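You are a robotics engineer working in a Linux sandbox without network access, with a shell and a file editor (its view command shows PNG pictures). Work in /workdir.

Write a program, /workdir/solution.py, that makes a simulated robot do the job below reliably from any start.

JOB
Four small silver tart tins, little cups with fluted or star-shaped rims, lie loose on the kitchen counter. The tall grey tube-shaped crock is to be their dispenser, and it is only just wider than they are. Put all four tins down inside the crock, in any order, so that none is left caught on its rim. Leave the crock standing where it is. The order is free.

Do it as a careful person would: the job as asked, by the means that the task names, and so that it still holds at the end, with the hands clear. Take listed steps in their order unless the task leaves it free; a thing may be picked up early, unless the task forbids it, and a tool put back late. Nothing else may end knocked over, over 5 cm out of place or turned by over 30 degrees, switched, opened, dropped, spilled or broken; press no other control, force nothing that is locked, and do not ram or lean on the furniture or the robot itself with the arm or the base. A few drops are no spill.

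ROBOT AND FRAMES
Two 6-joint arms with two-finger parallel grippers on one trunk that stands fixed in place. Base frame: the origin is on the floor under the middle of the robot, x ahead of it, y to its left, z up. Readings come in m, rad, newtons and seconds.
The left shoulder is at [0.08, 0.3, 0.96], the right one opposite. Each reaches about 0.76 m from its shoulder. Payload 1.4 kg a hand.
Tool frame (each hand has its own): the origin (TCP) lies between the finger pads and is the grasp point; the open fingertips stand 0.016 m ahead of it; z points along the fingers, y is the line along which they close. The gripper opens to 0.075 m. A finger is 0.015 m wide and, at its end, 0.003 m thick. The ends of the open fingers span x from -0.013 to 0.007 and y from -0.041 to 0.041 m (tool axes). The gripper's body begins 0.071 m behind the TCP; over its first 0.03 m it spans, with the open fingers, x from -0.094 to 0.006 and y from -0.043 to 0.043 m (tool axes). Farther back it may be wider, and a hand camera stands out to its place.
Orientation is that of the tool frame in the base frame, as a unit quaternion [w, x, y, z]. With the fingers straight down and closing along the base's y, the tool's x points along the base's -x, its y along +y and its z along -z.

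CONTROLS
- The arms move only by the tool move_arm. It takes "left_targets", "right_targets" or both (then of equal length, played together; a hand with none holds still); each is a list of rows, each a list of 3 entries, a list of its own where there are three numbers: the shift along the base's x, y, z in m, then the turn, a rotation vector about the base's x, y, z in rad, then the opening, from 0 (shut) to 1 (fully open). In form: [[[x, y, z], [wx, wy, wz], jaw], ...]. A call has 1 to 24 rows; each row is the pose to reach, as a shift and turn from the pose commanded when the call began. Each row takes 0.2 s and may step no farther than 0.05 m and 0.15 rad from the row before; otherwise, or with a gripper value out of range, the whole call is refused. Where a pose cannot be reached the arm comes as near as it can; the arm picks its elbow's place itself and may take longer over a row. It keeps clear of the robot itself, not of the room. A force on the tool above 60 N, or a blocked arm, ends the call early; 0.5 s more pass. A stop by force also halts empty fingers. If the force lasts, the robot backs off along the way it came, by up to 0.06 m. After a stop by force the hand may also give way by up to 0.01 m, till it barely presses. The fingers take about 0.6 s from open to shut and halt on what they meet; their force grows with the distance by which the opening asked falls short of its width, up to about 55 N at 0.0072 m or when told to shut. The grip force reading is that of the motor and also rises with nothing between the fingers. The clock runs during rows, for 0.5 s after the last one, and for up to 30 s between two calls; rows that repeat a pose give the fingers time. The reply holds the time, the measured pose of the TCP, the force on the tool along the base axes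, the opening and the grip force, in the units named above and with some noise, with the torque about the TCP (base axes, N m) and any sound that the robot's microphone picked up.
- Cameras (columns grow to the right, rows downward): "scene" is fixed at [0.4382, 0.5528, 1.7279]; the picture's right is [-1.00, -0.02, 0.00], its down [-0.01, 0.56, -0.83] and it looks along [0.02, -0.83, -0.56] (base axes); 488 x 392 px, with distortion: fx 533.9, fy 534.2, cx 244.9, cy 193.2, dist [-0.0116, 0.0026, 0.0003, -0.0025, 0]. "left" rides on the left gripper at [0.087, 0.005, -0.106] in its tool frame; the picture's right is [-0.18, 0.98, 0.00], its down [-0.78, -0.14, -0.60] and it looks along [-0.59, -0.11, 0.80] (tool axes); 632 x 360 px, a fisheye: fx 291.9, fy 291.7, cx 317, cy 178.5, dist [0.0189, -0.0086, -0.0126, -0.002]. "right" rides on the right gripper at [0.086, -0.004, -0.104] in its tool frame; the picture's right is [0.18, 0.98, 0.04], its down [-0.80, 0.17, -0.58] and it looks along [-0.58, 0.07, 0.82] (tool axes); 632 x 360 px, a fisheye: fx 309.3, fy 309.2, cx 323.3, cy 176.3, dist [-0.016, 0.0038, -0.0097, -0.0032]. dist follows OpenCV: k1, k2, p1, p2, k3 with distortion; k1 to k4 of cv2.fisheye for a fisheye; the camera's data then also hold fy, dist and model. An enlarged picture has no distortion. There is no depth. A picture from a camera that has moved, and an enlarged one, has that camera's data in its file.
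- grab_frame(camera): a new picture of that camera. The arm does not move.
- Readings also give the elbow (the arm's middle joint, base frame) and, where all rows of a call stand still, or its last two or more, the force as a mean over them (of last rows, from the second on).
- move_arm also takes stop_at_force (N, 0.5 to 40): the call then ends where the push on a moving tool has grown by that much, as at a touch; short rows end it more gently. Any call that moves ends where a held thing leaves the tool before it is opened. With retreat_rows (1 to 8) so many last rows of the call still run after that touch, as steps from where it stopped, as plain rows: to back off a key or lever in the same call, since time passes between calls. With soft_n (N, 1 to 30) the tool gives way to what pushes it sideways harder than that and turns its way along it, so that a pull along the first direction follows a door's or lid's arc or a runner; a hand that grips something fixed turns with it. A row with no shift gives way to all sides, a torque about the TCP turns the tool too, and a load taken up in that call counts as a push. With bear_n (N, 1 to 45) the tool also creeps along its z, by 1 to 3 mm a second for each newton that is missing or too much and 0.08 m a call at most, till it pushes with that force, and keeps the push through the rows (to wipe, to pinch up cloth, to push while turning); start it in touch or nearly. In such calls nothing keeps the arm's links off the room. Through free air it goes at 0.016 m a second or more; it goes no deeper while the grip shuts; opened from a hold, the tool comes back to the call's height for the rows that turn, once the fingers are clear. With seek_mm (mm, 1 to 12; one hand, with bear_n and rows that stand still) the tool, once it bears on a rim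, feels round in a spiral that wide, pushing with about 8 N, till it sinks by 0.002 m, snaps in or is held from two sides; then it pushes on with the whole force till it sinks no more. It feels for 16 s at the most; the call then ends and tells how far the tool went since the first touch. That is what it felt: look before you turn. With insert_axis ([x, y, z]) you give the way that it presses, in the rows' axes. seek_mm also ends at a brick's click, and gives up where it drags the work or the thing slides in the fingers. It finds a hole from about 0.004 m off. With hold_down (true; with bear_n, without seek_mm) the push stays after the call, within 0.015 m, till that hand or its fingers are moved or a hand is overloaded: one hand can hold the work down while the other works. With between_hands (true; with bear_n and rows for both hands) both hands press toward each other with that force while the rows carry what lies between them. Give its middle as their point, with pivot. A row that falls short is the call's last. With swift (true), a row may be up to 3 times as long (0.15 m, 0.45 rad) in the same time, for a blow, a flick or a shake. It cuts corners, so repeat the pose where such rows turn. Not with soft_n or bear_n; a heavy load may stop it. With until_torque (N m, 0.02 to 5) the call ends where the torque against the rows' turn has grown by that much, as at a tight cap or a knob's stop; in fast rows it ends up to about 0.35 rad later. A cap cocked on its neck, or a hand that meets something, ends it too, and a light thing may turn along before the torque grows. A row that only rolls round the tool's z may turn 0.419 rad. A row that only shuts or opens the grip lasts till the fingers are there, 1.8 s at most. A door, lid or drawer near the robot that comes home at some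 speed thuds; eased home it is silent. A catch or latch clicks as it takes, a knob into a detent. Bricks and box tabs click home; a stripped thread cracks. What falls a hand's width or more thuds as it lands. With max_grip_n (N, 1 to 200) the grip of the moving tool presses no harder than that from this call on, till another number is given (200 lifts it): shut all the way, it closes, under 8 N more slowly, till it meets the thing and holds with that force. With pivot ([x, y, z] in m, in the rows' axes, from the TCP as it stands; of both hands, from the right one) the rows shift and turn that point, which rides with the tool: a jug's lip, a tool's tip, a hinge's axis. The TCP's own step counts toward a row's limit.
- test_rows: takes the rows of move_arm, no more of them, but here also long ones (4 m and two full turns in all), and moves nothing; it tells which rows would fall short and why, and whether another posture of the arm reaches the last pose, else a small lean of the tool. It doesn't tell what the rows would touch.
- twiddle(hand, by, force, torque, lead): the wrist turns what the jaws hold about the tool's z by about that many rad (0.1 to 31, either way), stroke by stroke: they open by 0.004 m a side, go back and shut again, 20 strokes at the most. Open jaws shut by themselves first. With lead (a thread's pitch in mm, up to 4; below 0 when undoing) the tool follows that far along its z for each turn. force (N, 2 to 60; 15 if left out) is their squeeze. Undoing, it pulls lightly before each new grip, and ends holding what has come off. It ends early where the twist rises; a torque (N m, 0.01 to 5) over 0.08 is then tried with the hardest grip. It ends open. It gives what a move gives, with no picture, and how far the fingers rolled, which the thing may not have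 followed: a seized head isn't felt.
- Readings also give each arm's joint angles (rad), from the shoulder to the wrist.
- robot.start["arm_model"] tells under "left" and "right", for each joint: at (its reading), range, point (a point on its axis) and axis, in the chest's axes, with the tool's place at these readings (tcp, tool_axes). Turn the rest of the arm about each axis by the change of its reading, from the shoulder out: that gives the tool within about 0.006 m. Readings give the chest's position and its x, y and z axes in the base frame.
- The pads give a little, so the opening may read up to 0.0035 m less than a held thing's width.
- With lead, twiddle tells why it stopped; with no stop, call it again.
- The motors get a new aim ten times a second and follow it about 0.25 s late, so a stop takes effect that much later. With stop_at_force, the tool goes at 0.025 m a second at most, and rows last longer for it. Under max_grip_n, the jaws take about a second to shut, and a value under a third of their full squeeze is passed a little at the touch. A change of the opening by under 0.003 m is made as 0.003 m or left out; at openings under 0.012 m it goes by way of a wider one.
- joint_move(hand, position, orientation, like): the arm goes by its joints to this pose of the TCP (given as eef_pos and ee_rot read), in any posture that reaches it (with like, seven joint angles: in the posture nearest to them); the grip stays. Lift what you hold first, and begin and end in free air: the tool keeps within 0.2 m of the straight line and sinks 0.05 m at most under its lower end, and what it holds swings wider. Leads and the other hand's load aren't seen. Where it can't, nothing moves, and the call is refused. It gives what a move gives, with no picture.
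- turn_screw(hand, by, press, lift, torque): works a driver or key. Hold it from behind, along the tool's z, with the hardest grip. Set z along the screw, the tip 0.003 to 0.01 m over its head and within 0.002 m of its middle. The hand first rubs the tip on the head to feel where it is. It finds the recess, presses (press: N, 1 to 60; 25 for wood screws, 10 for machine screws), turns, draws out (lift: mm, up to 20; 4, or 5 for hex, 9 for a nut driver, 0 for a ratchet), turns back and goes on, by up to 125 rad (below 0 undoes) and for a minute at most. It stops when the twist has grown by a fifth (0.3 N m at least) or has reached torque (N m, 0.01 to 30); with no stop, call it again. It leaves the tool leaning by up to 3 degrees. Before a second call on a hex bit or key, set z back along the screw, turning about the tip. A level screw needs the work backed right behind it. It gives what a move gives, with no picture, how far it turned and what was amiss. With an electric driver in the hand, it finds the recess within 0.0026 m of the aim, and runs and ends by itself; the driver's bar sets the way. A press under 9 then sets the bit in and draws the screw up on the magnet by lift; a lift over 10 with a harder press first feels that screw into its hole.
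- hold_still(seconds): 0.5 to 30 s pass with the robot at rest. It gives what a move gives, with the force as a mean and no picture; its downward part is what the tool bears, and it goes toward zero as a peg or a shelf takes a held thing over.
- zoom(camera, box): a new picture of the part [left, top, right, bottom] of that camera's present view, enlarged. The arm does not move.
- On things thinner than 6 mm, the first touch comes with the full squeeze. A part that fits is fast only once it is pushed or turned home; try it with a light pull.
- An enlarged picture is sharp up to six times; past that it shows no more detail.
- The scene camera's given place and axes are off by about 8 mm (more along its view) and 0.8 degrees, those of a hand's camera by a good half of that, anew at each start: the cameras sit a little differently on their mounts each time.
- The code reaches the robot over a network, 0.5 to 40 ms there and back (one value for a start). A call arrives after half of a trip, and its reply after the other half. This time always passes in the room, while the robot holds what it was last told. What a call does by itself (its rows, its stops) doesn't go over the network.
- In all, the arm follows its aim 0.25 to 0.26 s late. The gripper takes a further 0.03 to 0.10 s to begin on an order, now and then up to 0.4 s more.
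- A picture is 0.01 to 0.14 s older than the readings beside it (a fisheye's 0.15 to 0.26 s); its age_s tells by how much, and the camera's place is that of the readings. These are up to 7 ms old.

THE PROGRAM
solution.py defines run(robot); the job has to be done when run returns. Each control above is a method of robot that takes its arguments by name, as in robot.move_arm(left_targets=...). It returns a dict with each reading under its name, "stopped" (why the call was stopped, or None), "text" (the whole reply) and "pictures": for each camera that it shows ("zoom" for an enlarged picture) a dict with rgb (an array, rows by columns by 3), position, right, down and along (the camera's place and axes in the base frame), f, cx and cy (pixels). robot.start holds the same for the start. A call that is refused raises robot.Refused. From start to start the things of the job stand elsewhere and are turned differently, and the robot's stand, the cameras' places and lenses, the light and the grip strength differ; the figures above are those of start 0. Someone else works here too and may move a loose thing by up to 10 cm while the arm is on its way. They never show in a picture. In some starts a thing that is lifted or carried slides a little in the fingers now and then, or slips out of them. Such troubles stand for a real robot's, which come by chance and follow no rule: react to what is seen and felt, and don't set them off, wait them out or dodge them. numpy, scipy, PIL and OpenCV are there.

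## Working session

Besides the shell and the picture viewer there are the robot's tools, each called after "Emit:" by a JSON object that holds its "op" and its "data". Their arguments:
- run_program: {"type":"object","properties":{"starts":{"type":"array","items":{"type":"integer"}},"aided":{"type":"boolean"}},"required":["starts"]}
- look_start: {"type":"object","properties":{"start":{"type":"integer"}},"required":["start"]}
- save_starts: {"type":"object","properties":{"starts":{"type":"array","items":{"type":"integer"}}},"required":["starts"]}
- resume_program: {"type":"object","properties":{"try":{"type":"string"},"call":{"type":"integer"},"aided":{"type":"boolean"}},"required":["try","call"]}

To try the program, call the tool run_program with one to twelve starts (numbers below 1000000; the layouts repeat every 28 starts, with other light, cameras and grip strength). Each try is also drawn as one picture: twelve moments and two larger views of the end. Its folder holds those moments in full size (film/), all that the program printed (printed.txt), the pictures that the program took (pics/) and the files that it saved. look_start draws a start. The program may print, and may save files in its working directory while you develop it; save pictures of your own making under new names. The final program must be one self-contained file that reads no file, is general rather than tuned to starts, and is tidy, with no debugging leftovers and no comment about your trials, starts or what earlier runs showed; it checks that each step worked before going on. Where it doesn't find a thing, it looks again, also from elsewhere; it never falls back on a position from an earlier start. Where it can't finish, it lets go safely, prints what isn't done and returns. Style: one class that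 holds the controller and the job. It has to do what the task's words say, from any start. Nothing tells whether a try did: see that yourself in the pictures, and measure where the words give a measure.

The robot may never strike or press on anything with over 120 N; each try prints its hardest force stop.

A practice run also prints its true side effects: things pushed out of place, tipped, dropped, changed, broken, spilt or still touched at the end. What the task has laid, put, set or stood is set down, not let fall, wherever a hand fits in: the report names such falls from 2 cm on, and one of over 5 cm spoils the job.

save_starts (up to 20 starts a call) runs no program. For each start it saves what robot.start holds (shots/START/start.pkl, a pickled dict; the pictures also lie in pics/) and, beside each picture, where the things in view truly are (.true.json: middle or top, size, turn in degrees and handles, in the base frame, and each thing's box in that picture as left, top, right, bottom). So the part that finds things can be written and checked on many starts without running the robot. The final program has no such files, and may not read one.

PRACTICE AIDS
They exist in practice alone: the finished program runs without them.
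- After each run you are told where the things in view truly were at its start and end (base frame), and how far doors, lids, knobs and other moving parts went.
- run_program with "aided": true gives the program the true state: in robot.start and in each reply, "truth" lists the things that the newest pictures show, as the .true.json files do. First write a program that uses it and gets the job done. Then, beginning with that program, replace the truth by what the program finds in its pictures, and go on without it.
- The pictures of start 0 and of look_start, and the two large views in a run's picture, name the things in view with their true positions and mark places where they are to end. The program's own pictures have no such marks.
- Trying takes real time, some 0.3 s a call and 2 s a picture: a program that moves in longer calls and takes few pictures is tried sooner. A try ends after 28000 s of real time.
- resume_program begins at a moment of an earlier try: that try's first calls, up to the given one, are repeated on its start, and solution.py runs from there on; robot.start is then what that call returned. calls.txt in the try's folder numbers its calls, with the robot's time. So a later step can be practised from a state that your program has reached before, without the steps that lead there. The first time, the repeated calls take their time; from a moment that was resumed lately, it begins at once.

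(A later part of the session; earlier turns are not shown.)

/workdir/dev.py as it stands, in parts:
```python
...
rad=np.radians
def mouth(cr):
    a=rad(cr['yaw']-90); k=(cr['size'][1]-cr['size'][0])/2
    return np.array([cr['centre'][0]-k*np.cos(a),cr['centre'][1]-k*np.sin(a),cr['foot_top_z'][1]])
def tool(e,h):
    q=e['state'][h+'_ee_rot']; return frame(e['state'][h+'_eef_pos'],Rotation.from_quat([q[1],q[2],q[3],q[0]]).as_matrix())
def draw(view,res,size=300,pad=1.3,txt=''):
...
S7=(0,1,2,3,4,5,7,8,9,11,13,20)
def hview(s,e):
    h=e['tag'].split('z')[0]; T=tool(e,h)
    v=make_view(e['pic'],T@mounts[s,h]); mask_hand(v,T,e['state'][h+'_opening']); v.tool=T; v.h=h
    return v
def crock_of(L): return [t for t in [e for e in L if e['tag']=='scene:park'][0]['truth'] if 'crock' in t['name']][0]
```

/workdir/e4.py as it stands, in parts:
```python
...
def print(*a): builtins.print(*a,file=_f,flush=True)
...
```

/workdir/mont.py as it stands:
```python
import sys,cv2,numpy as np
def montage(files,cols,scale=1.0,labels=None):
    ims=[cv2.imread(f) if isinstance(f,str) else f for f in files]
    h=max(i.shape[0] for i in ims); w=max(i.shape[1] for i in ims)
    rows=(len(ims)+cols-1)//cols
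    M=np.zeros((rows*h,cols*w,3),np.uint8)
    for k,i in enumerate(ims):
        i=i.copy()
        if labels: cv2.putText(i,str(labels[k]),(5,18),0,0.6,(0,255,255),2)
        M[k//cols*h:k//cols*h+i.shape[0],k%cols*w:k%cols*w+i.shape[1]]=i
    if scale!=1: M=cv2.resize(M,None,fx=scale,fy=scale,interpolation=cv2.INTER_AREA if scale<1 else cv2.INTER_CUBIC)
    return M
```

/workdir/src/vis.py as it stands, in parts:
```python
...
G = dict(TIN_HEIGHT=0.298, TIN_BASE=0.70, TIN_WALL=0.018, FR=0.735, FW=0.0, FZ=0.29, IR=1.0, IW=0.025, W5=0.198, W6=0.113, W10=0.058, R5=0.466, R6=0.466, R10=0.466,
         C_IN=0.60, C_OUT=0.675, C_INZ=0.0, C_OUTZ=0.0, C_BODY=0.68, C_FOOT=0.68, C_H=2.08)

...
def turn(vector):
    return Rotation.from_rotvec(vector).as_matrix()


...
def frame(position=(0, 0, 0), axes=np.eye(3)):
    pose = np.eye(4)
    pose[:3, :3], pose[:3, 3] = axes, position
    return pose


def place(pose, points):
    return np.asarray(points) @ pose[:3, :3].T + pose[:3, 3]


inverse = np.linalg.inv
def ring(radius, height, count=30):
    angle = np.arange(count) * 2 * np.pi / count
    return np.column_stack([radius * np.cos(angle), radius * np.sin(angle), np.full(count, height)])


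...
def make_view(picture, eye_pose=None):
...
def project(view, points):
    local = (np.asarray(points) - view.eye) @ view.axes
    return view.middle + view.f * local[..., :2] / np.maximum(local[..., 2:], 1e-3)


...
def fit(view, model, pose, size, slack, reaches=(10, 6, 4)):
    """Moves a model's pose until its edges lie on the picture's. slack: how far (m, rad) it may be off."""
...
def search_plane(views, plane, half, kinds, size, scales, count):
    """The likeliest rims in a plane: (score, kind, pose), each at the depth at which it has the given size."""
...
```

```bash
cd /workdir && cat >> src/vis.py <<'E'


def mask_tin(view, pose, size):
    hull = project(view, place(pose, size * np.vstack([ring(0.57, 0), ring(0.42, -0.3)])))
    cv2.fillConvexPoly(view.free, cv2.convexHull(np.int32(hull)), 0)
E
cat > t11.py <<'E'
from dev import *
ims=[];ims2=[];data=[]
for run,S in(('007',S7),('006',(55,6,10,12))):
  for s in S:
    L=pickle.load(open(f'runs/{run}_start{s}/log.pkl','rb')); size=crock_of(L)['size'][2]/2.08
    for i,e in enumerate(L):
        m=re.search('tz:(held|before|over|after)',e['tag'])
        if not m: continue
        v=hview(s,e); side=np.sign(v.tool[2,1]); txt=f'{s} {v.h} {m[1]:6}'
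        if m[1]!='after':
            if e['state'][v.h+'_opening']<0.0005: continue
            R=turn([-side*rad(26),0,0]).T@np.diag([-1.,1,-1])
            P=v.tool@frame(R[:,1]*side*size*0.48,R)
            sc,kind,pose=search_plane([v],P,(0.025,0.025),[5,6,10],size,[0.9,0.95,1,1.05,1.1],1)[0]
            r=fit(v,partial(edges_of,kind),pose,size,(0.03,0.3),(16,12,8,5,4))
            d=inverse(P)@r.pose
            txt+=' tin %2d %.2f q %.2f %s %s'%(kind,sc,r.quality,np.round(d[:3,3]*1000),np.degrees(d[:2,2]).round())
            if m[1]=='held': ims.append(draw(v,r,270,1.15,f'{s} {kind} {r.quality:.2f}'))
            mask_tin(v,r.pose,size); held=r.pose
        else: held=None
        if m[1]!='held':
            c=mouth([t for t in e['truth'] if 'crock' in t['name']][0])
            sc,kind,pose=search_plane([v],frame(c),(0.03,0.03),['crock'],size,[0.9,0.95,1,1.05,1.1],1)[0]
            r=fit(v,crock_edges,pose,size,(0.03,0.15),(16,12,8,5,4))
            txt+=' crock %.2f q %.2f sh %.2f %s %s %.3f'%(sc,r.quality,r.shown,np.round((r.pose[:3,3]-c)*1000),np.degrees(r.pose[:2,2]).round(),np.linalg.norm(r.pose[:3,3]-v.eye)/np.linalg.norm(c-v.eye))
            if run=='007': ims2.append(draw(v,r,380,1.1,f'{s} {r.quality:.2f}'))
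            data.append((run,s,i,r.pose,size,held,r.quality))
        print(txt)
cv2.imwrite('v/z.jpg',montage(ims,7)); cv2.imwrite('v/y.jpg',montage(ims2[::5][:15],5))
pickle.dump(data,open('v/crockfits.pkl','wb'))
E
python3 t11.py > v/t11.txt; grep held v/t11.txt; grep -v held v/t11.txt | head -40
```

```text
0 right held   tin  6 0.36 q 0.71 [ 5.  1. -4.] [ 0. -0.]
1 left held   tin  5 0.36 q 0.66 [ 2. -2. -9.] [3. 1.]
1 right held   tin  6 0.32 q 0.54 [ 2. -2. -0.] [ 9. -5.]
2 left held   tin  5 0.32 q 0.57 [3. 2. 0.] [ 3. -0.]
2 right held   tin  6 0.32 q 0.69 [5. 3. 0.] [-1. -1.]
3 right held   tin  6 0.32 q 0.50 [ 5.  2. -1.] [-0.  1.]
4 left held   tin  5 0.42 q 0.64 [ 2.  0. -6.] [1. 2.]
4 right held   tin  6 0.30 q 0.70 [ 3.  1. -4.] [-2. -2.]
5 left held   tin  5 0.37 q 0.75 [ 1. -2. -3.] [2. 2.]
7 left held   tin  5 0.34 q 0.63 [  1.  -7. -16.] [-2. -2.]
7 right held   tin  6 0.34 q 0.69 [ 5.  1. -3.] [ 1. -1.]
8 left held   tin  5 0.38 q 0.71 [ 3.  2. -2.] [ 1. -3.]
8 right held   tin  6 0.34 q 0.73 [ 4.  2. -0.] [-0. -0.]
9 left held   tin  5 0.24 q 0.71 [ -3.   3. -12.] [5. 2.]
11 left held   tin  5 0.31 q 0.74 [ 4. -1. -2.] [ 4. -2.]
11 right held   tin  6 0.38 q 0.69 [ 1. -3. -1.] [6. 0.]
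13 left held   tin  5 0.33 q 0.76 [ 7. -3.  0.] [-0. -2.]
20 left held   tin  5 0.34 q 0.63 [ 1. -1. -8.] [-0.  0.]
55 left held   tin  6 0.31 q 0.67 [  4.  -4. -13.] [-6.  1.]
55 left held   tin  6 0.32 q 0.65 [  4.  -4. -13.] [-5. -1.]
55 right held   tin 10 0.40 q 0.66 [ 1.  2. -7.] [ 2. -1.]
6 left held   tin  5 0.32 q 0.61 [ 5.  0. -3.] [2. 1.]
6 left held   tin  6 0.38 q 0.68 [ 6. -1. -5.] [ 2. -0.]
6 left held   tin  6 0.41 q 0.71 [ 1. -2. -8.] [-0.  1.]
6 left held   tin 10 0.34 q 0.76 [ 6. -1. -7.] [-6. -2.]
10 left held   tin  5 0.36 q 0.62 [ 3. -1. -8.] [ 1. -1.]
10 left held   tin  6 0.41 q 0.60 [ 2. -2. -8.] [2. 0.]
10 left held   tin  6 0.40 q 0.65 [ 5.  1. -4.] [-1. -3.]
10 right held   tin 10 0.37 q 0.66 [ 5. -1. -3.] [1. 1.]
12 right held   tin  6 0.34 q 0.68 [ 5.  0. -3.] [ 3. -3.]
12 right held   tin  5 0.33 q 0.66 [ 5. -2.  0.] [ 2. -3.]
12 right held   tin  6 0.34 q 0.62 [ 4. -0. -2.] [ 5. -1.]
12 right held   tin 10 0.27 q 0.62 [ 3. -1. -2.] [ 4. -3.]
0 right before tin  6 0.36 q 0.67 [ 4. -1. -2.] [ 2. -0.] crock 0.43 q 0.73 sh 0.76 [2. 4. 1.] [-1.  3.] 0.989
0 right over   tin  6 0.35 q 0.65 [ 4. -1. -2.] [ 2. -0.] crock 0.39 q 0.77 sh 0.69 [3. 2. 3.] [-1.  3.] 0.984
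0 right over   tin  6 0.35 q 0.64 [ 5. -1. -3.] [ 2. -0.] crock 0.32 q 0.74 sh 0.61 [-0.  4.  1.] [-0.  3.] 0.979
0 right after  crock 0.56 q 0.71 sh 0.92 [-2.  2.  4.] [-0.  3.] 0.977
1 left before tin  5 0.38 q 0.74 [  4.  -3. -10.] [1. 2.] crock 0.41 q 0.70 sh 0.76 [-5.  2. -9.] [ 1. -0.] 1.012
1 left over   tin  5 0.39 q 0.72 [  3.  -3. -10.] [1. 1.] crock 0.36 q 0.73 sh 0.73 [-0.  1. -8.] [ 1. -1.] 1.032
1 left over   tin  5 0.39 q 0.74 [  3.  -3. -10.] [1. 1.] crock 0.28 q 0.74 sh 0.60 [-1.  5. -6.] [ 1. -1.] 1.020
1 left after  crock 0.53 q 0.68 sh 0.93 [-4.  6. -5.] [ 2. -0.] 1.002
1 right before tin  6 0.27 q 0.32 [ 7.  9. -6.] [5. 4.] crock 0.35 q 0.69 sh 0.66 [2. 2. 9.] [-3.  0.] 0.977
1 right over   tin  6 0.27 q 0.55 [ 3.  0. -1.] [ 8. -2.] crock 0.36 q 0.71 sh 0.69 [-0.  6.  8.] [-3.  0.] 0.954
1 right over   tin 10 0.28 q 0.33 [-22. -24.  -2.] [ 8. -5.] crock 0.08 q 0.09 sh 0.65 [-36.   1.   8.] [-0.  8.] 0.847
1 right after  crock 0.51 q 0.72 sh 0.94 [-2.  6.  8.] [-3.  0.] 0.960
2 left before tin  5 0.29 q 0.69 [ 4. -0. -2.] [ 4. -1.] crock 0.45 q 0.65 sh 0.77 [-0. -2. 10.] [-3.  0.] 0.968
2 left over   tin  5 0.31 q 0.66 [ 4. -1. -2.] [ 4. -1.] crock 0.40 q 0.71 sh 0.75 [ 1. -3.  5.] [-1.  0.] 0.979
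2 left over   tin 10 0.29 q 0.29 [-21.  21.  -1.] [ 2. -1.] crock 0.08 q 0.15 sh 0.36 [  1.  40. -14.] [1. 2.] 1.144
2 left after  crock 0.52 q 0.66 sh 0.92 [-1. -2.  8.] [-1.  1.] 0.968
2 right before tin  6 0.33 q 0.72 [ 4.  2. -0.] [ 1. -1.] crock 0.29 q 0.72 sh 0.70 [ 6.  8. 21.] [-4. -4.] 0.975
2 right over   tin  6 0.33 q 0.74 [ 6.  0. -3.] [ 0. -1.] crock 0.34 q 0.74 sh 0.68 [ 4.  7. 14.] [-3. -3.] 0.979
2 right over   tin  6 0.34 q 0.75 [ 6. -0. -3.] [ 0. -1.] crock 0.34 q 0.75 sh 0.67 [ 2.  5. 10.] [-3. -3.] 0.985
2 right after  crock 0.27 q 0.69 sh 0.89 [-3.  5. 26.] [-4. -4.] 0.931
3 right before tin  6 0.32 q 0.60 [ 6.  2. -1.] [-1.  0.] crock 0.34 q 0.71 sh 0.70 [-1.  6. 13.] [-3. -3.] 0.980
3 right over   tin  6 0.32 q 0.58 [ 5.  2. -1.] [-0.  0.] crock 0.35 q 0.71 sh 0.69 [-1.  4. 14.] [-2. -3.] 0.963
3 right over   tin  6 0.33 q 0.59 [ 6.  2. -2.] [-1.  1.] crock 0.33 q 0.67 sh 0.65 [-2.  3. 14.] [-2. -3.] 0.958
3 right after  crock 0.43 q 0.66 sh 0.92 [-1.  3. 15.] [-3. -2.] 0.961
4 left before tin  5 0.41 q 0.75 [ 2. -0. -5.] [1. 2.] crock 0.36 q 0.70 sh 0.69 [ 4. -6.  0.] [-1.  0.] 1.022
4 left over   tin  5 0.42 q 0.71 [ 2. -0. -5.] [1. 2.] crock 0.40 q 0.72 sh 0.73 [4. 2. 0.] [-1. -0.] 0.999
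4 left over   tin  5 0.43 q 0.71 [ 2.  0. -6.] [1. 2.] crock 0.26 q 0.73 sh 0.57 [3. 2. 3.] [-1.  0.] 0.987
4 left after  crock 0.51 q 0.65 sh 0.93 [-0.  3.  3.] [-1. -1.] 0.981
4 right before tin  6 0.30 q 0.68 [ 3.  1. -4.] [-2. -2.] crock 0.44 q 0.68 sh 0.83 [2. 4. 6.] [-1. -4.] 1.000
4 right over   tin  6 0.34 q 0.70 [ 3.  1. -4.] [-2. -2.] crock 0.44 q 0.72 sh 0.80 [ 1. -1.  5.] [ 0. -4.] 0.982
4 right over   tin  6 0.32 q 0.68 [ 4.  1. -5.] [-3. -1.] crock 0.31 q 0.75 sh 0.61 [ 1. -5.  6.] [-0. -4.] 0.958
4 right after  crock 0.50 q 0.70 sh 0.93 [ 2. -4.  8.] [ 0. -4.] 0.969
5 left before tin  5 0.36 q 0.69 [ 2. -1. -4.] [1. 2.] crock 0.52 q 0.68 sh 0.88 [ 4. -2.  1.] [-1.  0.] 1.010
5 left over   tin  5 0.34 q 0.70 [ 1. -2. -3.] [1. 2.] crock 0.42 q 0.71 sh 0.69 [3. 2. 2.] [ 0. -0.] 0.990
5 left over   tin  5 0.34 q 0.72 [ 1. -1. -3.] [1. 2.] crock 0.29 q 0.64 sh 0.58 [4. 2. 2.] [-1.  1.] 0.989
5 left after  crock 0.53 q 0.58 sh 0.94 [3. 2. 6.] [-1.  1.] 0.984
7 left before tin  5 0.39 q 0.64 [ -0.  -5. -14.] [-1. -2.] crock 0.37 q 0.72 sh 0.69 [ -7.  -1. -13.] [ 2. -1.] 1.018
7 left over   tin  5 0.41 q 0.68 [ -1.  -5. -14.] [-1. -2.] crock 0.34 q 0.80 sh 0.68 [-2.  5. -9.] [ 2. -1.] 1.037
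7 left over   tin  5 0.41 q 0.68 [ -1.  -5. -14.] [-1. -2.] crock 0.33 q 0.75 sh 0.65 [-4.  4. -8.] [ 2. -1.] 1.026
7 left after  crock 0.53 q 0.71 sh 0.95 [-6.  6. -5.] [ 2. -1.] 1.003
```

View /workdir/v/y.jpg

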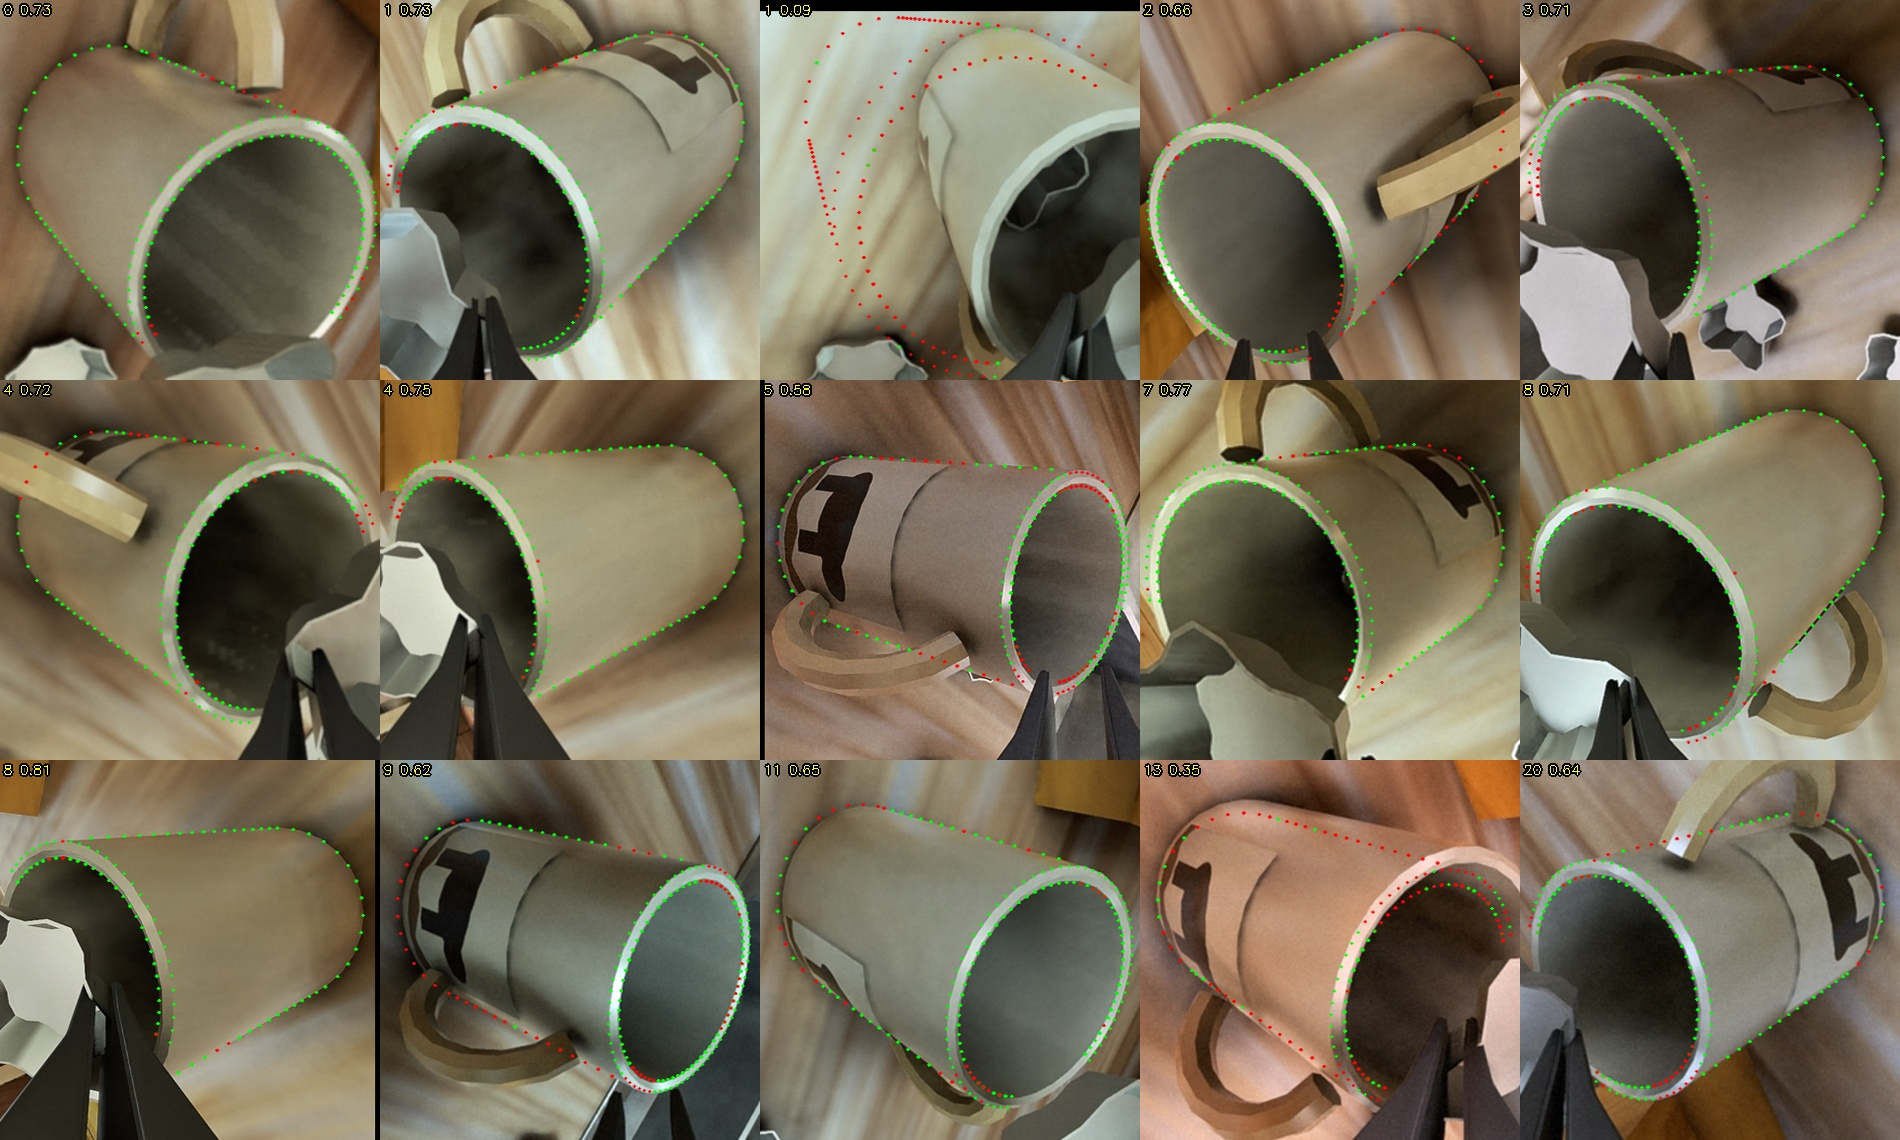

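```bash
cd /workdir && cat > t12.py <<'E'
from dev import *
data=pickle.load(open('v/crockfits.pkl','rb')); V=[]; cur=None
for run,s,i,pose,size,held,q in [d for d in data if d[-1]>0.55][::3]:
    if cur!=(run,s): L=pickle.load(open(f'runs/{run}_start{s}/log.pkl','rb')); cur=(run,s)
    v=hview(s,L[i]); del v.tone
    if held is not None: mask_tin(v,held,size)
    V.append([v,pose,size])
G=vis.G
def score(keep=False):
    q=[]
    for x in V:
        r=fit(x[0],crock_edges,x[1],x[2],(0.03,0.2),(6,4)); q.append(r.quality)
        if keep: x[1]=r.pose
    return np.mean(q)
print(len(V),score(True))
dirs=[{'C_IN':.004},{'C_OUT':.005},{'C_INZ':.005},{'C_OUTZ':.005},{'C_BODY':.004,'C_FOOT':.004},{'C_FOOT':.005},{'C_H':.02}]
for it in range(3):
    for d in dirs:
        g0=dict(G); xs=np.arange(-2,3)*(2,1,0.5)[it]; q=[]
        for x in xs:
            for k in d: G[k]=g0[k]+x*d[k]
            q.append(score(False))
        for k in d: G[k]=g0[k]+xs[np.argmax(q)]*d[k]
        score(True)
        print({k:round(float(G[k]),4) for k in d},np.round(q,3),flush=True)
E
time python3 t12.py
```

```text
39 0.7113510233286625
{'C_IN': 0.608} [0.597 0.646 0.714 0.759 0.739]
{'C_OUT': 0.685} [0.74  0.719 0.757 0.76  0.731]
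{'C_INZ': -0.01} [0.754 0.764 0.76  0.752 0.748]
{'C_OUTZ': 0.0} [0.76  0.762 0.765 0.75  0.732]
{'C_BODY': 0.68, 'C_FOOT': 0.68} [0.74  0.76  0.763 0.724 0.665]
{'C_FOOT': 0.66} [0.79  0.782 0.764 0.73  0.692]
{'C_H': 2.0} [0.826 0.813 0.786 0.771 0.766]
{'C_IN': 0.612} [0.751 0.798 0.826 0.838 0.827]
{'C_OUT': 0.685} [0.806 0.831 0.837 0.829 0.809]
{'C_INZ': 0.0} [0.805 0.824 0.838 0.847 0.847]
{'C_OUTZ': 0.0} [0.836 0.847 0.85  0.848 0.835]
{'C_BODY': 0.68, 'C_FOOT': 0.66} [0.809 0.833 0.847 0.845 0.827]
{'C_FOOT': 0.66} [0.837 0.845 0.848 0.843 0.837]
{'C_H': 1.98} [0.846 0.85  0.847 0.84  0.824]
{'C_IN': 0.612} [0.832 0.842 0.85  0.85  0.844]
{'C_OUT': 0.6825} [0.849 0.853 0.851 0.844 0.835]
{'C_INZ': 0.0} [0.849 0.851 0.853 0.851 0.85 ]
{'C_OUTZ': -0.0025} [0.85  0.852 0.852 0.852 0.85 ]
{'C_BODY': 0.68, 'C_FOOT': 0.66} [0.843 0.848 0.851 0.849 0.84 ]
{'C_FOOT': 0.6575} [0.851 0.852 0.851 0.85  0.846]
{'C_H': 1.96} [0.853 0.852 0.85  0.852 0.85 ]
real	0m13.436s
user	0m13.393s
sys	0m0.244s
```

```bash
cd /workdir && cat > t13.py <<'E'
from dev import *
H=pickle.load(open('v/handfits.pkl','rb'))
for s in S7:
    L=pickle.load(open(f'runs/007_start{s}/log.pkl','rb'))
    tr=[e for e in L if e['tag']=='scene:park'][0]['truth']
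    tins=[t for t in tr if t['name']=='tart tin']; cr=crock_of(L); size=cr['size'][2]/2.08
    hs=[];ups=[];vec=[];Q=[];ks=[]
    for e,t in zip([e for e in L if e['tag'] in('scenez:tin','scenez:crock')],tins+[cr]):
        v=make_view(e['pic']); c=np.array(t['centre'][:2]+[t['foot_top_z'][1]]) if t is not cr else mouth(cr)
        sc,kind,pose=search_plane([v],frame(c),(0.04,0.04),['crock'] if t is cr else [5,6,10],size,[0.96,1,1.04],1)[0]
        r=fit(v,partial(edges_of,kind),pose,size,(0.1,0.05),(10,6,4,3)); Q.append(round(float(r.quality),2))
        ks.append(np.linalg.norm(c-v.eye)/np.linalg.norm(r.pose[:3,3]-v.eye))
        vec.append((v.eye-place(r.pose,[0,0,-size*(2.08 if t is cr else 0.298)]))/size); ups.append(r.pose[:3,2])
    hs=np.median(np.array(vec)[:,2]); ez=v.eye[2]
    out=''
    for h in('left','right'):
        rows=[(hview(s,L[d[1]]),d) for d in H if d[0]==s and L[d[1]]['tag'].startswith(h) and d[2]<=2 and d[-1]>0.5]
        if not rows: continue
        Dm=[(ez-v.eye[2])/(hs-((v.eye[2]-d[4][2,3])/size+0.298))/size for v,d in rows]
        (v0,d0),(v1,d1)=rows[0],rows[-1] if s not in (3,5) else rows[1]
        a=((v0.eye-d0[4][:3,3])-(v1.eye-d1[4][:3,3]))/size; b=v0.eye-v1.eye
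        out+=f' | {h} scene+hand {np.round(Dm,3)} baseline {(a@b)/(a@a)/size:.3f}'
    print(s,'D %.4f counter %.3f'%(size,cr['foot_top_z'][0]),Q,np.round(ks,3),out)
E
time python3 t13.py
```

```text
0 D 0.0668 counter 0.854 [0.78, 0.67, 0.75, 0.8, 0.77] [1.013 1.001 1.004 1.007 1.003]  | right scene+hand [0.982 0.987 0.995] baseline 1.057
1 D 0.0692 counter 0.878 [0.81, 0.8, 0.64, 0.69, 0.71] [0.983 0.987 0.957 0.984 0.986]  | left scene+hand [0.998 0.998 0.999] baseline 1.004 | right scene+hand [0.95  0.958 0.966] baseline 1.007
2 D 0.0630 counter 0.845 [0.88, 0.87, 0.87, 0.87, 0.75] [1.017 1.016 1.02  1.02  1.024]  | left scene+hand [1.026 1.025 1.024] baseline 1.017 | right scene+hand [1.003 1.01  1.01 ] baseline 1.023
3 D 0.0702 counter 0.895 [0.84, 0.9, 0.68, 0.78, 0.75] [1.009 1.01  1.006 1.004 1.01 ]  | left scene+hand [1.005 1.004 1.003] baseline 0.993 | right scene+hand [0.978 0.982 0.985] baseline 1.016
4 D 0.0630 counter 0.837 [0.93, 0.92, 0.8, 0.88, 0.76] [1.024 1.026 1.02  1.023 1.015]  | left scene+hand [1.04  1.042 1.043] baseline 1.067 | right scene+hand [1.038 1.04  1.043] baseline 1.067
5 D 0.0659 counter 0.875 [0.86, 0.67, 0.82, 0.88, 0.71] [1.02  1.022 1.022 1.02  1.011]  | left scene+hand [1.046 1.045 1.043] baseline 1.042 | right scene+hand [1.046 1.048 1.042] baseline 1.067
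7 D 0.0635 counter 0.835 [0.89, 0.94, 0.36, 0.86, 0.72] [1.023 1.024 1.028 1.021 1.026]  | left scene+hand [1.069 1.067 1.055] baseline 1.017 | right scene+hand [1.028 1.029 1.03 ] baseline 1.034
8 D 0.0654 counter 0.878 [0.85, 0.81, 0.67, 0.84, 0.7] [1.032 1.032 1.029 1.03  1.026]  | left scene+hand [1.043 1.039 1.038] baseline 1.018 | right scene+hand [1.022 1.026 1.026] baseline 1.033
9 D 0.0644 counter 0.844 [0.78, 0.43, 0.82, 0.74, 0.77] [1.008 1.009 1.013 1.01  1.014]  | left scene+hand [1.049 1.061 1.04 ] baseline 1.020 | right scene+hand [1.01  1.012] baseline 1.021
11 D 0.0659 counter 0.867 [0.87, 0.82, 0.85, 0.82, 0.64] [1.023 1.024 1.02  1.024 1.011]  | left scene+hand [0.99  0.994 1.   ] baseline 1.022 | right scene+hand [1.034 1.03  1.028] baseline 1.008
13 D 0.0683 counter 0.871 [0.74, 0.75, 0.83, 0.79, 0.8] [1.007 1.005 1.007 1.008 1.01 ]  | left scene+hand [1.    1.003 1.005] baseline 1.018 | right scene+hand [1.037 1.033 1.029] baseline 0.996
20 D 0.0635 counter 0.868 [0.79, 0.72, 0.77, 0.85, 0.71] [1.023 1.019 1.025 1.024 1.019]  | left scene+hand [1.066 1.06  1.053] baseline 1.018
real	0m10.459s
user	0m10.549s
sys	0m0.096s
```

```bash
cd /workdir && sed -i 's/C_IN=0.60, C_OUT=0.675, C_INZ=0.0, C_OUTZ=0.0, C_BODY=0.68, C_FOOT=0.68, C_H=2.08/C_IN=0.612, C_OUT=0.683, C_INZ=0.0, C_OUTZ=0.0, C_BODY=0.68, C_FOOT=0.665, C_H=2.03/' src/vis.py && python3 - <<'E'
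s=open('t12.py').read()
s=s.replace("G=vis.G","""V=V[::2]
for s in S7:
    L=pickle.load(open(f'runs/007_start{s}/log.pkl','rb')); cr=crock_of(L); size=cr['size'][2]/2.08
    v=make_view([e for e in L if e['tag']=='scenez:crock'][0]['pic'])
    pose=search_plane([v],frame(mouth(cr)),(0.04,0.04),['crock'],size,[0.96,1,1.04],1)[0][2]
    V.append([v,fit(v,crock_edges,pose,size,(0.1,0.1)).pose,size])
G=vis.G""").replace("(0.03,0.2)","(0.1,0.2)").replace("{'C_INZ':.005},{'C_OUTZ':.005},","").replace("(2,1,0.5)","(1,0.5,0.5)")
open('t12b.py','w').write(s)
E
python3 t12b.py | tail -5; cat summ.py | head -30; ls shots/3 shots/3/pics
```

```text
{'C_IN': 0.614} [0.849 0.855 0.856 0.85  0.841]
{'C_OUT': 0.683} [0.849 0.856 0.855 0.853 0.845]
{'C_BODY': 0.682, 'C_FOOT': 0.662} [0.843 0.849 0.855 0.856 0.851]
{'C_FOOT': 0.6595} [0.857 0.859 0.858 0.854 0.849]
{'C_H': 1.99} [0.854 0.858 0.858 0.856 0.852]
import json,pickle,glob,os
import numpy as np
for s in sorted(int(x) for x in os.listdir('shots')):
    t=json.load(open(f'shots/{s}/pics/000_scene.true.json'))['things']
    d=pickle.load(open(f'shots/{s}/start.pkl','rb'))
    print(s,'R',d['right_eef_pos'],'L',d['left_eef_pos'],'cam',d['pictures']['scene']['position'],d['pictures']['scene']['along'],d['pictures']['scene']['f'], d['pictures']['scene']['rgb'].shape, d['chest position'])
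    for x in sorted(t,key=lambda x:x['name']):
        if 'size' in x: print('    ',x['name'],x['centre'],x['size'],x['yaw'],x['tilt'],x['foot_top_z'])
shots/3:
pics
start.pkl

shots/3/pics:
000_left.json
000_left.png
000_left.true.json
000_right.json
000_right.png
000_right.true.json
000_scene.json
000_scene.png
000_scene.true.json
```

```bash
cd /workdir && python3 - <<'E'
import json,pickle,numpy as np
from dev import mouth
for s in range(40):
    t=json.load(open(f'shots/{s}/pics/000_scene.true.json'))['things']
    d=pickle.load(open(f'shots/{s}/start.pkl','rb'))
    cr=[x for x in t if 'crock' in x['name']][0]; tins=[x for x in t if x['name']=='tart tin']
    print(s,np.round(d['right_eef_pos'],2),np.round(d['left_eef_pos'],2),cr['foot_top_z'][0],mouth(cr).round(2),len(tins),[round(cr['size'][2]/x['size'][0],2) for x in tins][:1],[(x['name'],np.round(x['centre'][:2],2).tolist(),x['size'][2]) for x in t if 'size' in x and x not in tins and x is not cr and np.hypot(*x['centre'][:2])<0.95 and x['centre'][2]>0.8])
print(d['arm_model']['left'])
E
```

```text
0 [ 0.19 -0.63  0.88] [0.4  0.3  0.89] 0.854 [ 0.56 -0.44  0.99] 4 [2.07] []
1 [ 0.31 -0.3   0.88] [0.39 0.3  0.89] 0.878 [ 0.55 -0.05  1.02] 4 [2.09] []
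2 [ 0.4  -0.3   0.89] [0.4  0.3  0.89] 0.845 [0.63 0.04 0.98] 4 [2.08] []
3 [ 0.3  -0.24  0.88] [0.4  0.3  0.89] 0.895 [0.57 0.03 1.04] 4 [2.09] []
4 [ 0.4  -0.3   0.89] [0.4  0.3  0.89] 0.837 [0.66 0.07 0.97] 4 [2.08] []
5 [ 0.31 -0.3   0.88] [0.4  0.3  0.88] 0.875 [ 0.68 -0.02  1.01] 4 [2.08] []
6 [ 0.4  -0.3   0.89] [0.31 0.3  0.89] 0.873 [0.64 0.14 1.02] 4 [2.1] []
7 [ 0.4  -0.3   0.88] [0.39 0.3  0.89] 0.835 [0.5  0.05 0.97] 4 [2.1] [('slotted wooden block', [0.68, 0.08], 0.188)]
8 [ 0.31 -0.3   0.88] [0.31 0.3  0.88] 0.878 [0.64 0.07 1.01] 4 [2.09] []
9 [ 0.4  -0.3   0.88] [0.4 0.3 0.9] 0.844 [ 0.67 -0.    0.98] 4 [2.09] [('slotted wooden block', [0.78, 0.13], 0.198)]
10 [ 0.4  -0.3   0.88] [0.4  0.3  0.89] 0.843 [0.66 0.05 0.98] 4 [2.09] []
11 [ 0.31 -0.3   0.88] [0.4  0.3  0.88] 0.867 [ 0.64 -0.02  1.  ] 4 [2.08] [('slotted wooden block', [0.75, 0.12], 0.2)]
12 [ 0.4  -0.3   0.88] [0.4  0.3  0.89] 0.843 [ 0.7  -0.    0.97] 4 [2.08] []
13 [ 0.3  -0.3   0.88] [0.4  0.3  0.88] 0.871 [0.67 0.03 1.01] 4 [2.09] []
14 [ 0.4  -0.3   0.89] [0.4  0.3  0.89] 0.877 [0.57 0.04 1.02] 4 [2.1] [('slotted wooden block', [0.76, 0.19], 0.183)]
15 [ 0.4  -0.3   0.88] [0.4  0.3  0.89] 0.829 [0.63 0.05 0.97] 4 [2.08] []
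16 [ 0.4  -0.3   0.88] [0.4  0.3  0.89] 0.857 [0.6  0.12 0.99] 4 [2.08] []
17 [ 0.4  -0.3   0.88] [0.39 0.3  0.89] 0.85 [0.66 0.12 0.99] 4 [2.07] []
18 [ 0.31 -0.3   0.88] [0.4  0.3  0.89] 0.876 [ 0.64 -0.02  1.01] 4 [2.08] []
19 [ 0.4  -0.3   0.88] [0.4  0.3  0.88] 0.872 [0.65 0.03 1.01] 4 [2.08] []
20 [ 0.4  -0.3   0.88] [0.39 0.3  0.89] 0.868 [0.68 0.13 1.  ] 4 [2.1] [('slotted wooden block', [0.73, 0.28], 0.186)]
21 [ 0.3  -0.3   0.88] [0.4  0.3  0.89] 0.88 [ 0.61 -0.02  1.02] 4 [2.09] []
22 [ 0.31 -0.3   0.88] [0.3  0.3  0.89] 0.87 [0.59 0.09 1.  ] 4 [2.08] []
23 [ 0.4  -0.3   0.88] [0.4  0.3  0.88] 0.847 [0.65 0.12 0.98] 4 [2.08] [('slotted wooden block', [0.79, 0.22], 0.195)]
24 [ 0.31 -0.3   0.88] [0.4  0.3  0.89] 0.877 [ 0.65 -0.08  1.02] 4 [2.09] []
25 [ 0.4  -0.3   0.89] [0.4  0.3  0.89] 0.865 [0.61 0.05 1.  ] 4 [2.1] [('slotted wooden block', [0.76, 0.09], 0.18)]
26 [ 0.31 -0.3   0.88] [0.4  0.3  0.89] 0.875 [ 0.56 -0.03  1.01] 4 [2.09] []
27 [ 0.4  -0.3   0.89] [0.39 0.3  0.89] 0.833 [0.55 0.04 0.96] 4 [2.08] []
28 [ 0.19 -0.63  0.88] [0.4  0.3  0.89] 0.854 [ 0.56 -0.44  0.99] 4 [2.07] []
29 [ 0.31 -0.3   0.88] [0.39 0.3  0.89] 0.878 [ 0.55 -0.05  1.02] 4 [2.09] []
30 [ 0.4  -0.3   0.88] [0.4  0.3  0.89] 0.845 [0.63 0.04 0.98] 4 [2.08] []
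31 [ 0.3  -0.24  0.88] [0.4  0.3  0.89] 0.895 [0.57 0.03 1.04] 4 [2.09] []
32 [ 0.4  -0.3   0.88] [0.4  0.3  0.89] 0.837 [0.66 0.07 0.97] 4 [2.08] []
33 [ 0.31 -0.3   0.88] [0.4  0.3  0.88] 0.875 [ 0.68 -0.02  1.01] 4 [2.08] []
34 [ 0.4  -0.3   0.89] [0.31 0.3  0.89] 0.873 [0.64 0.14 1.02] 4 [2.1] []
35 [ 0.4  -0.3   0.88] [0.39 0.3  0.89] 0.835 [0.5  0.05 0.97] 4 [2.1] [('slotted wooden block', [0.68, 0.08], 0.188)]
36 [ 0.31 -0.3   0.88] [0.31 0.3  0.88] 0.878 [0.64 0.07 1.01] 4 [2.09] []
37 [ 0.4  -0.3   0.88] [0.4  0.3  0.89] 0.844 [ 0.67 -0.    0.98] 4 [2.09] [('slotted wooden block', [0.78, 0.13], 0.198)]
38 [ 0.4  -0.3   0.89] [0.4  0.3  0.89] 0.843 [0.66 0.05 0.98] 4 [2.09] []
39 [ 0.31 -0.3   0.88] [0.4  0.3  0.88] 0.867 [ 0.64 -0.02  1.  ] 4 [2.08] [('slotted wooden block', [0.75, 0.12], 0.2)]
{'at': [0.00471, 0.46583, 0.0, 1.62787, 1.03673, 1.56416, -0.00524], 'range': [[-2.58309, 3.01942], [-1.53589, 2.05949], [0.0, 0.0], [0.03491, 3.05433], [-1.53589, 1.53589], [0.03491, 3.10669], [-2.05949, 2.05949]], 'point': [[0.06, 0.3, -0.0409], [0.08, 0.2999, 0.0], [0.08, 0.2999, 0.0], [0.1986, 0.2993, 0.2359], [0.4408, 0.2981, 0.1655], [0.4811, 0.298, 0.092], [0.442, 0.2979, 0.0562]], 'axis': [[0.0, 0.0, -1.0], [0.0048, 1.0, 0.0], [0.0, 0.0, 0.0], [0.0048, 1.0, 0.0], [0.0048, 1.0, 0.0], [0.9999, -0.0048, 0.0112], [-0.0112, 0.0067, 0.9999]], 'slides': [False, False, False, False, False, False, False], 'tcp': [0.3995, 0.2975, -0.0752], 'tool_axes': [[-0.9999, 0.01, -0.0113], [0.0101, 0.9999, -0.0066], [0.0112, -0.0067, -0.9999]]}
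```

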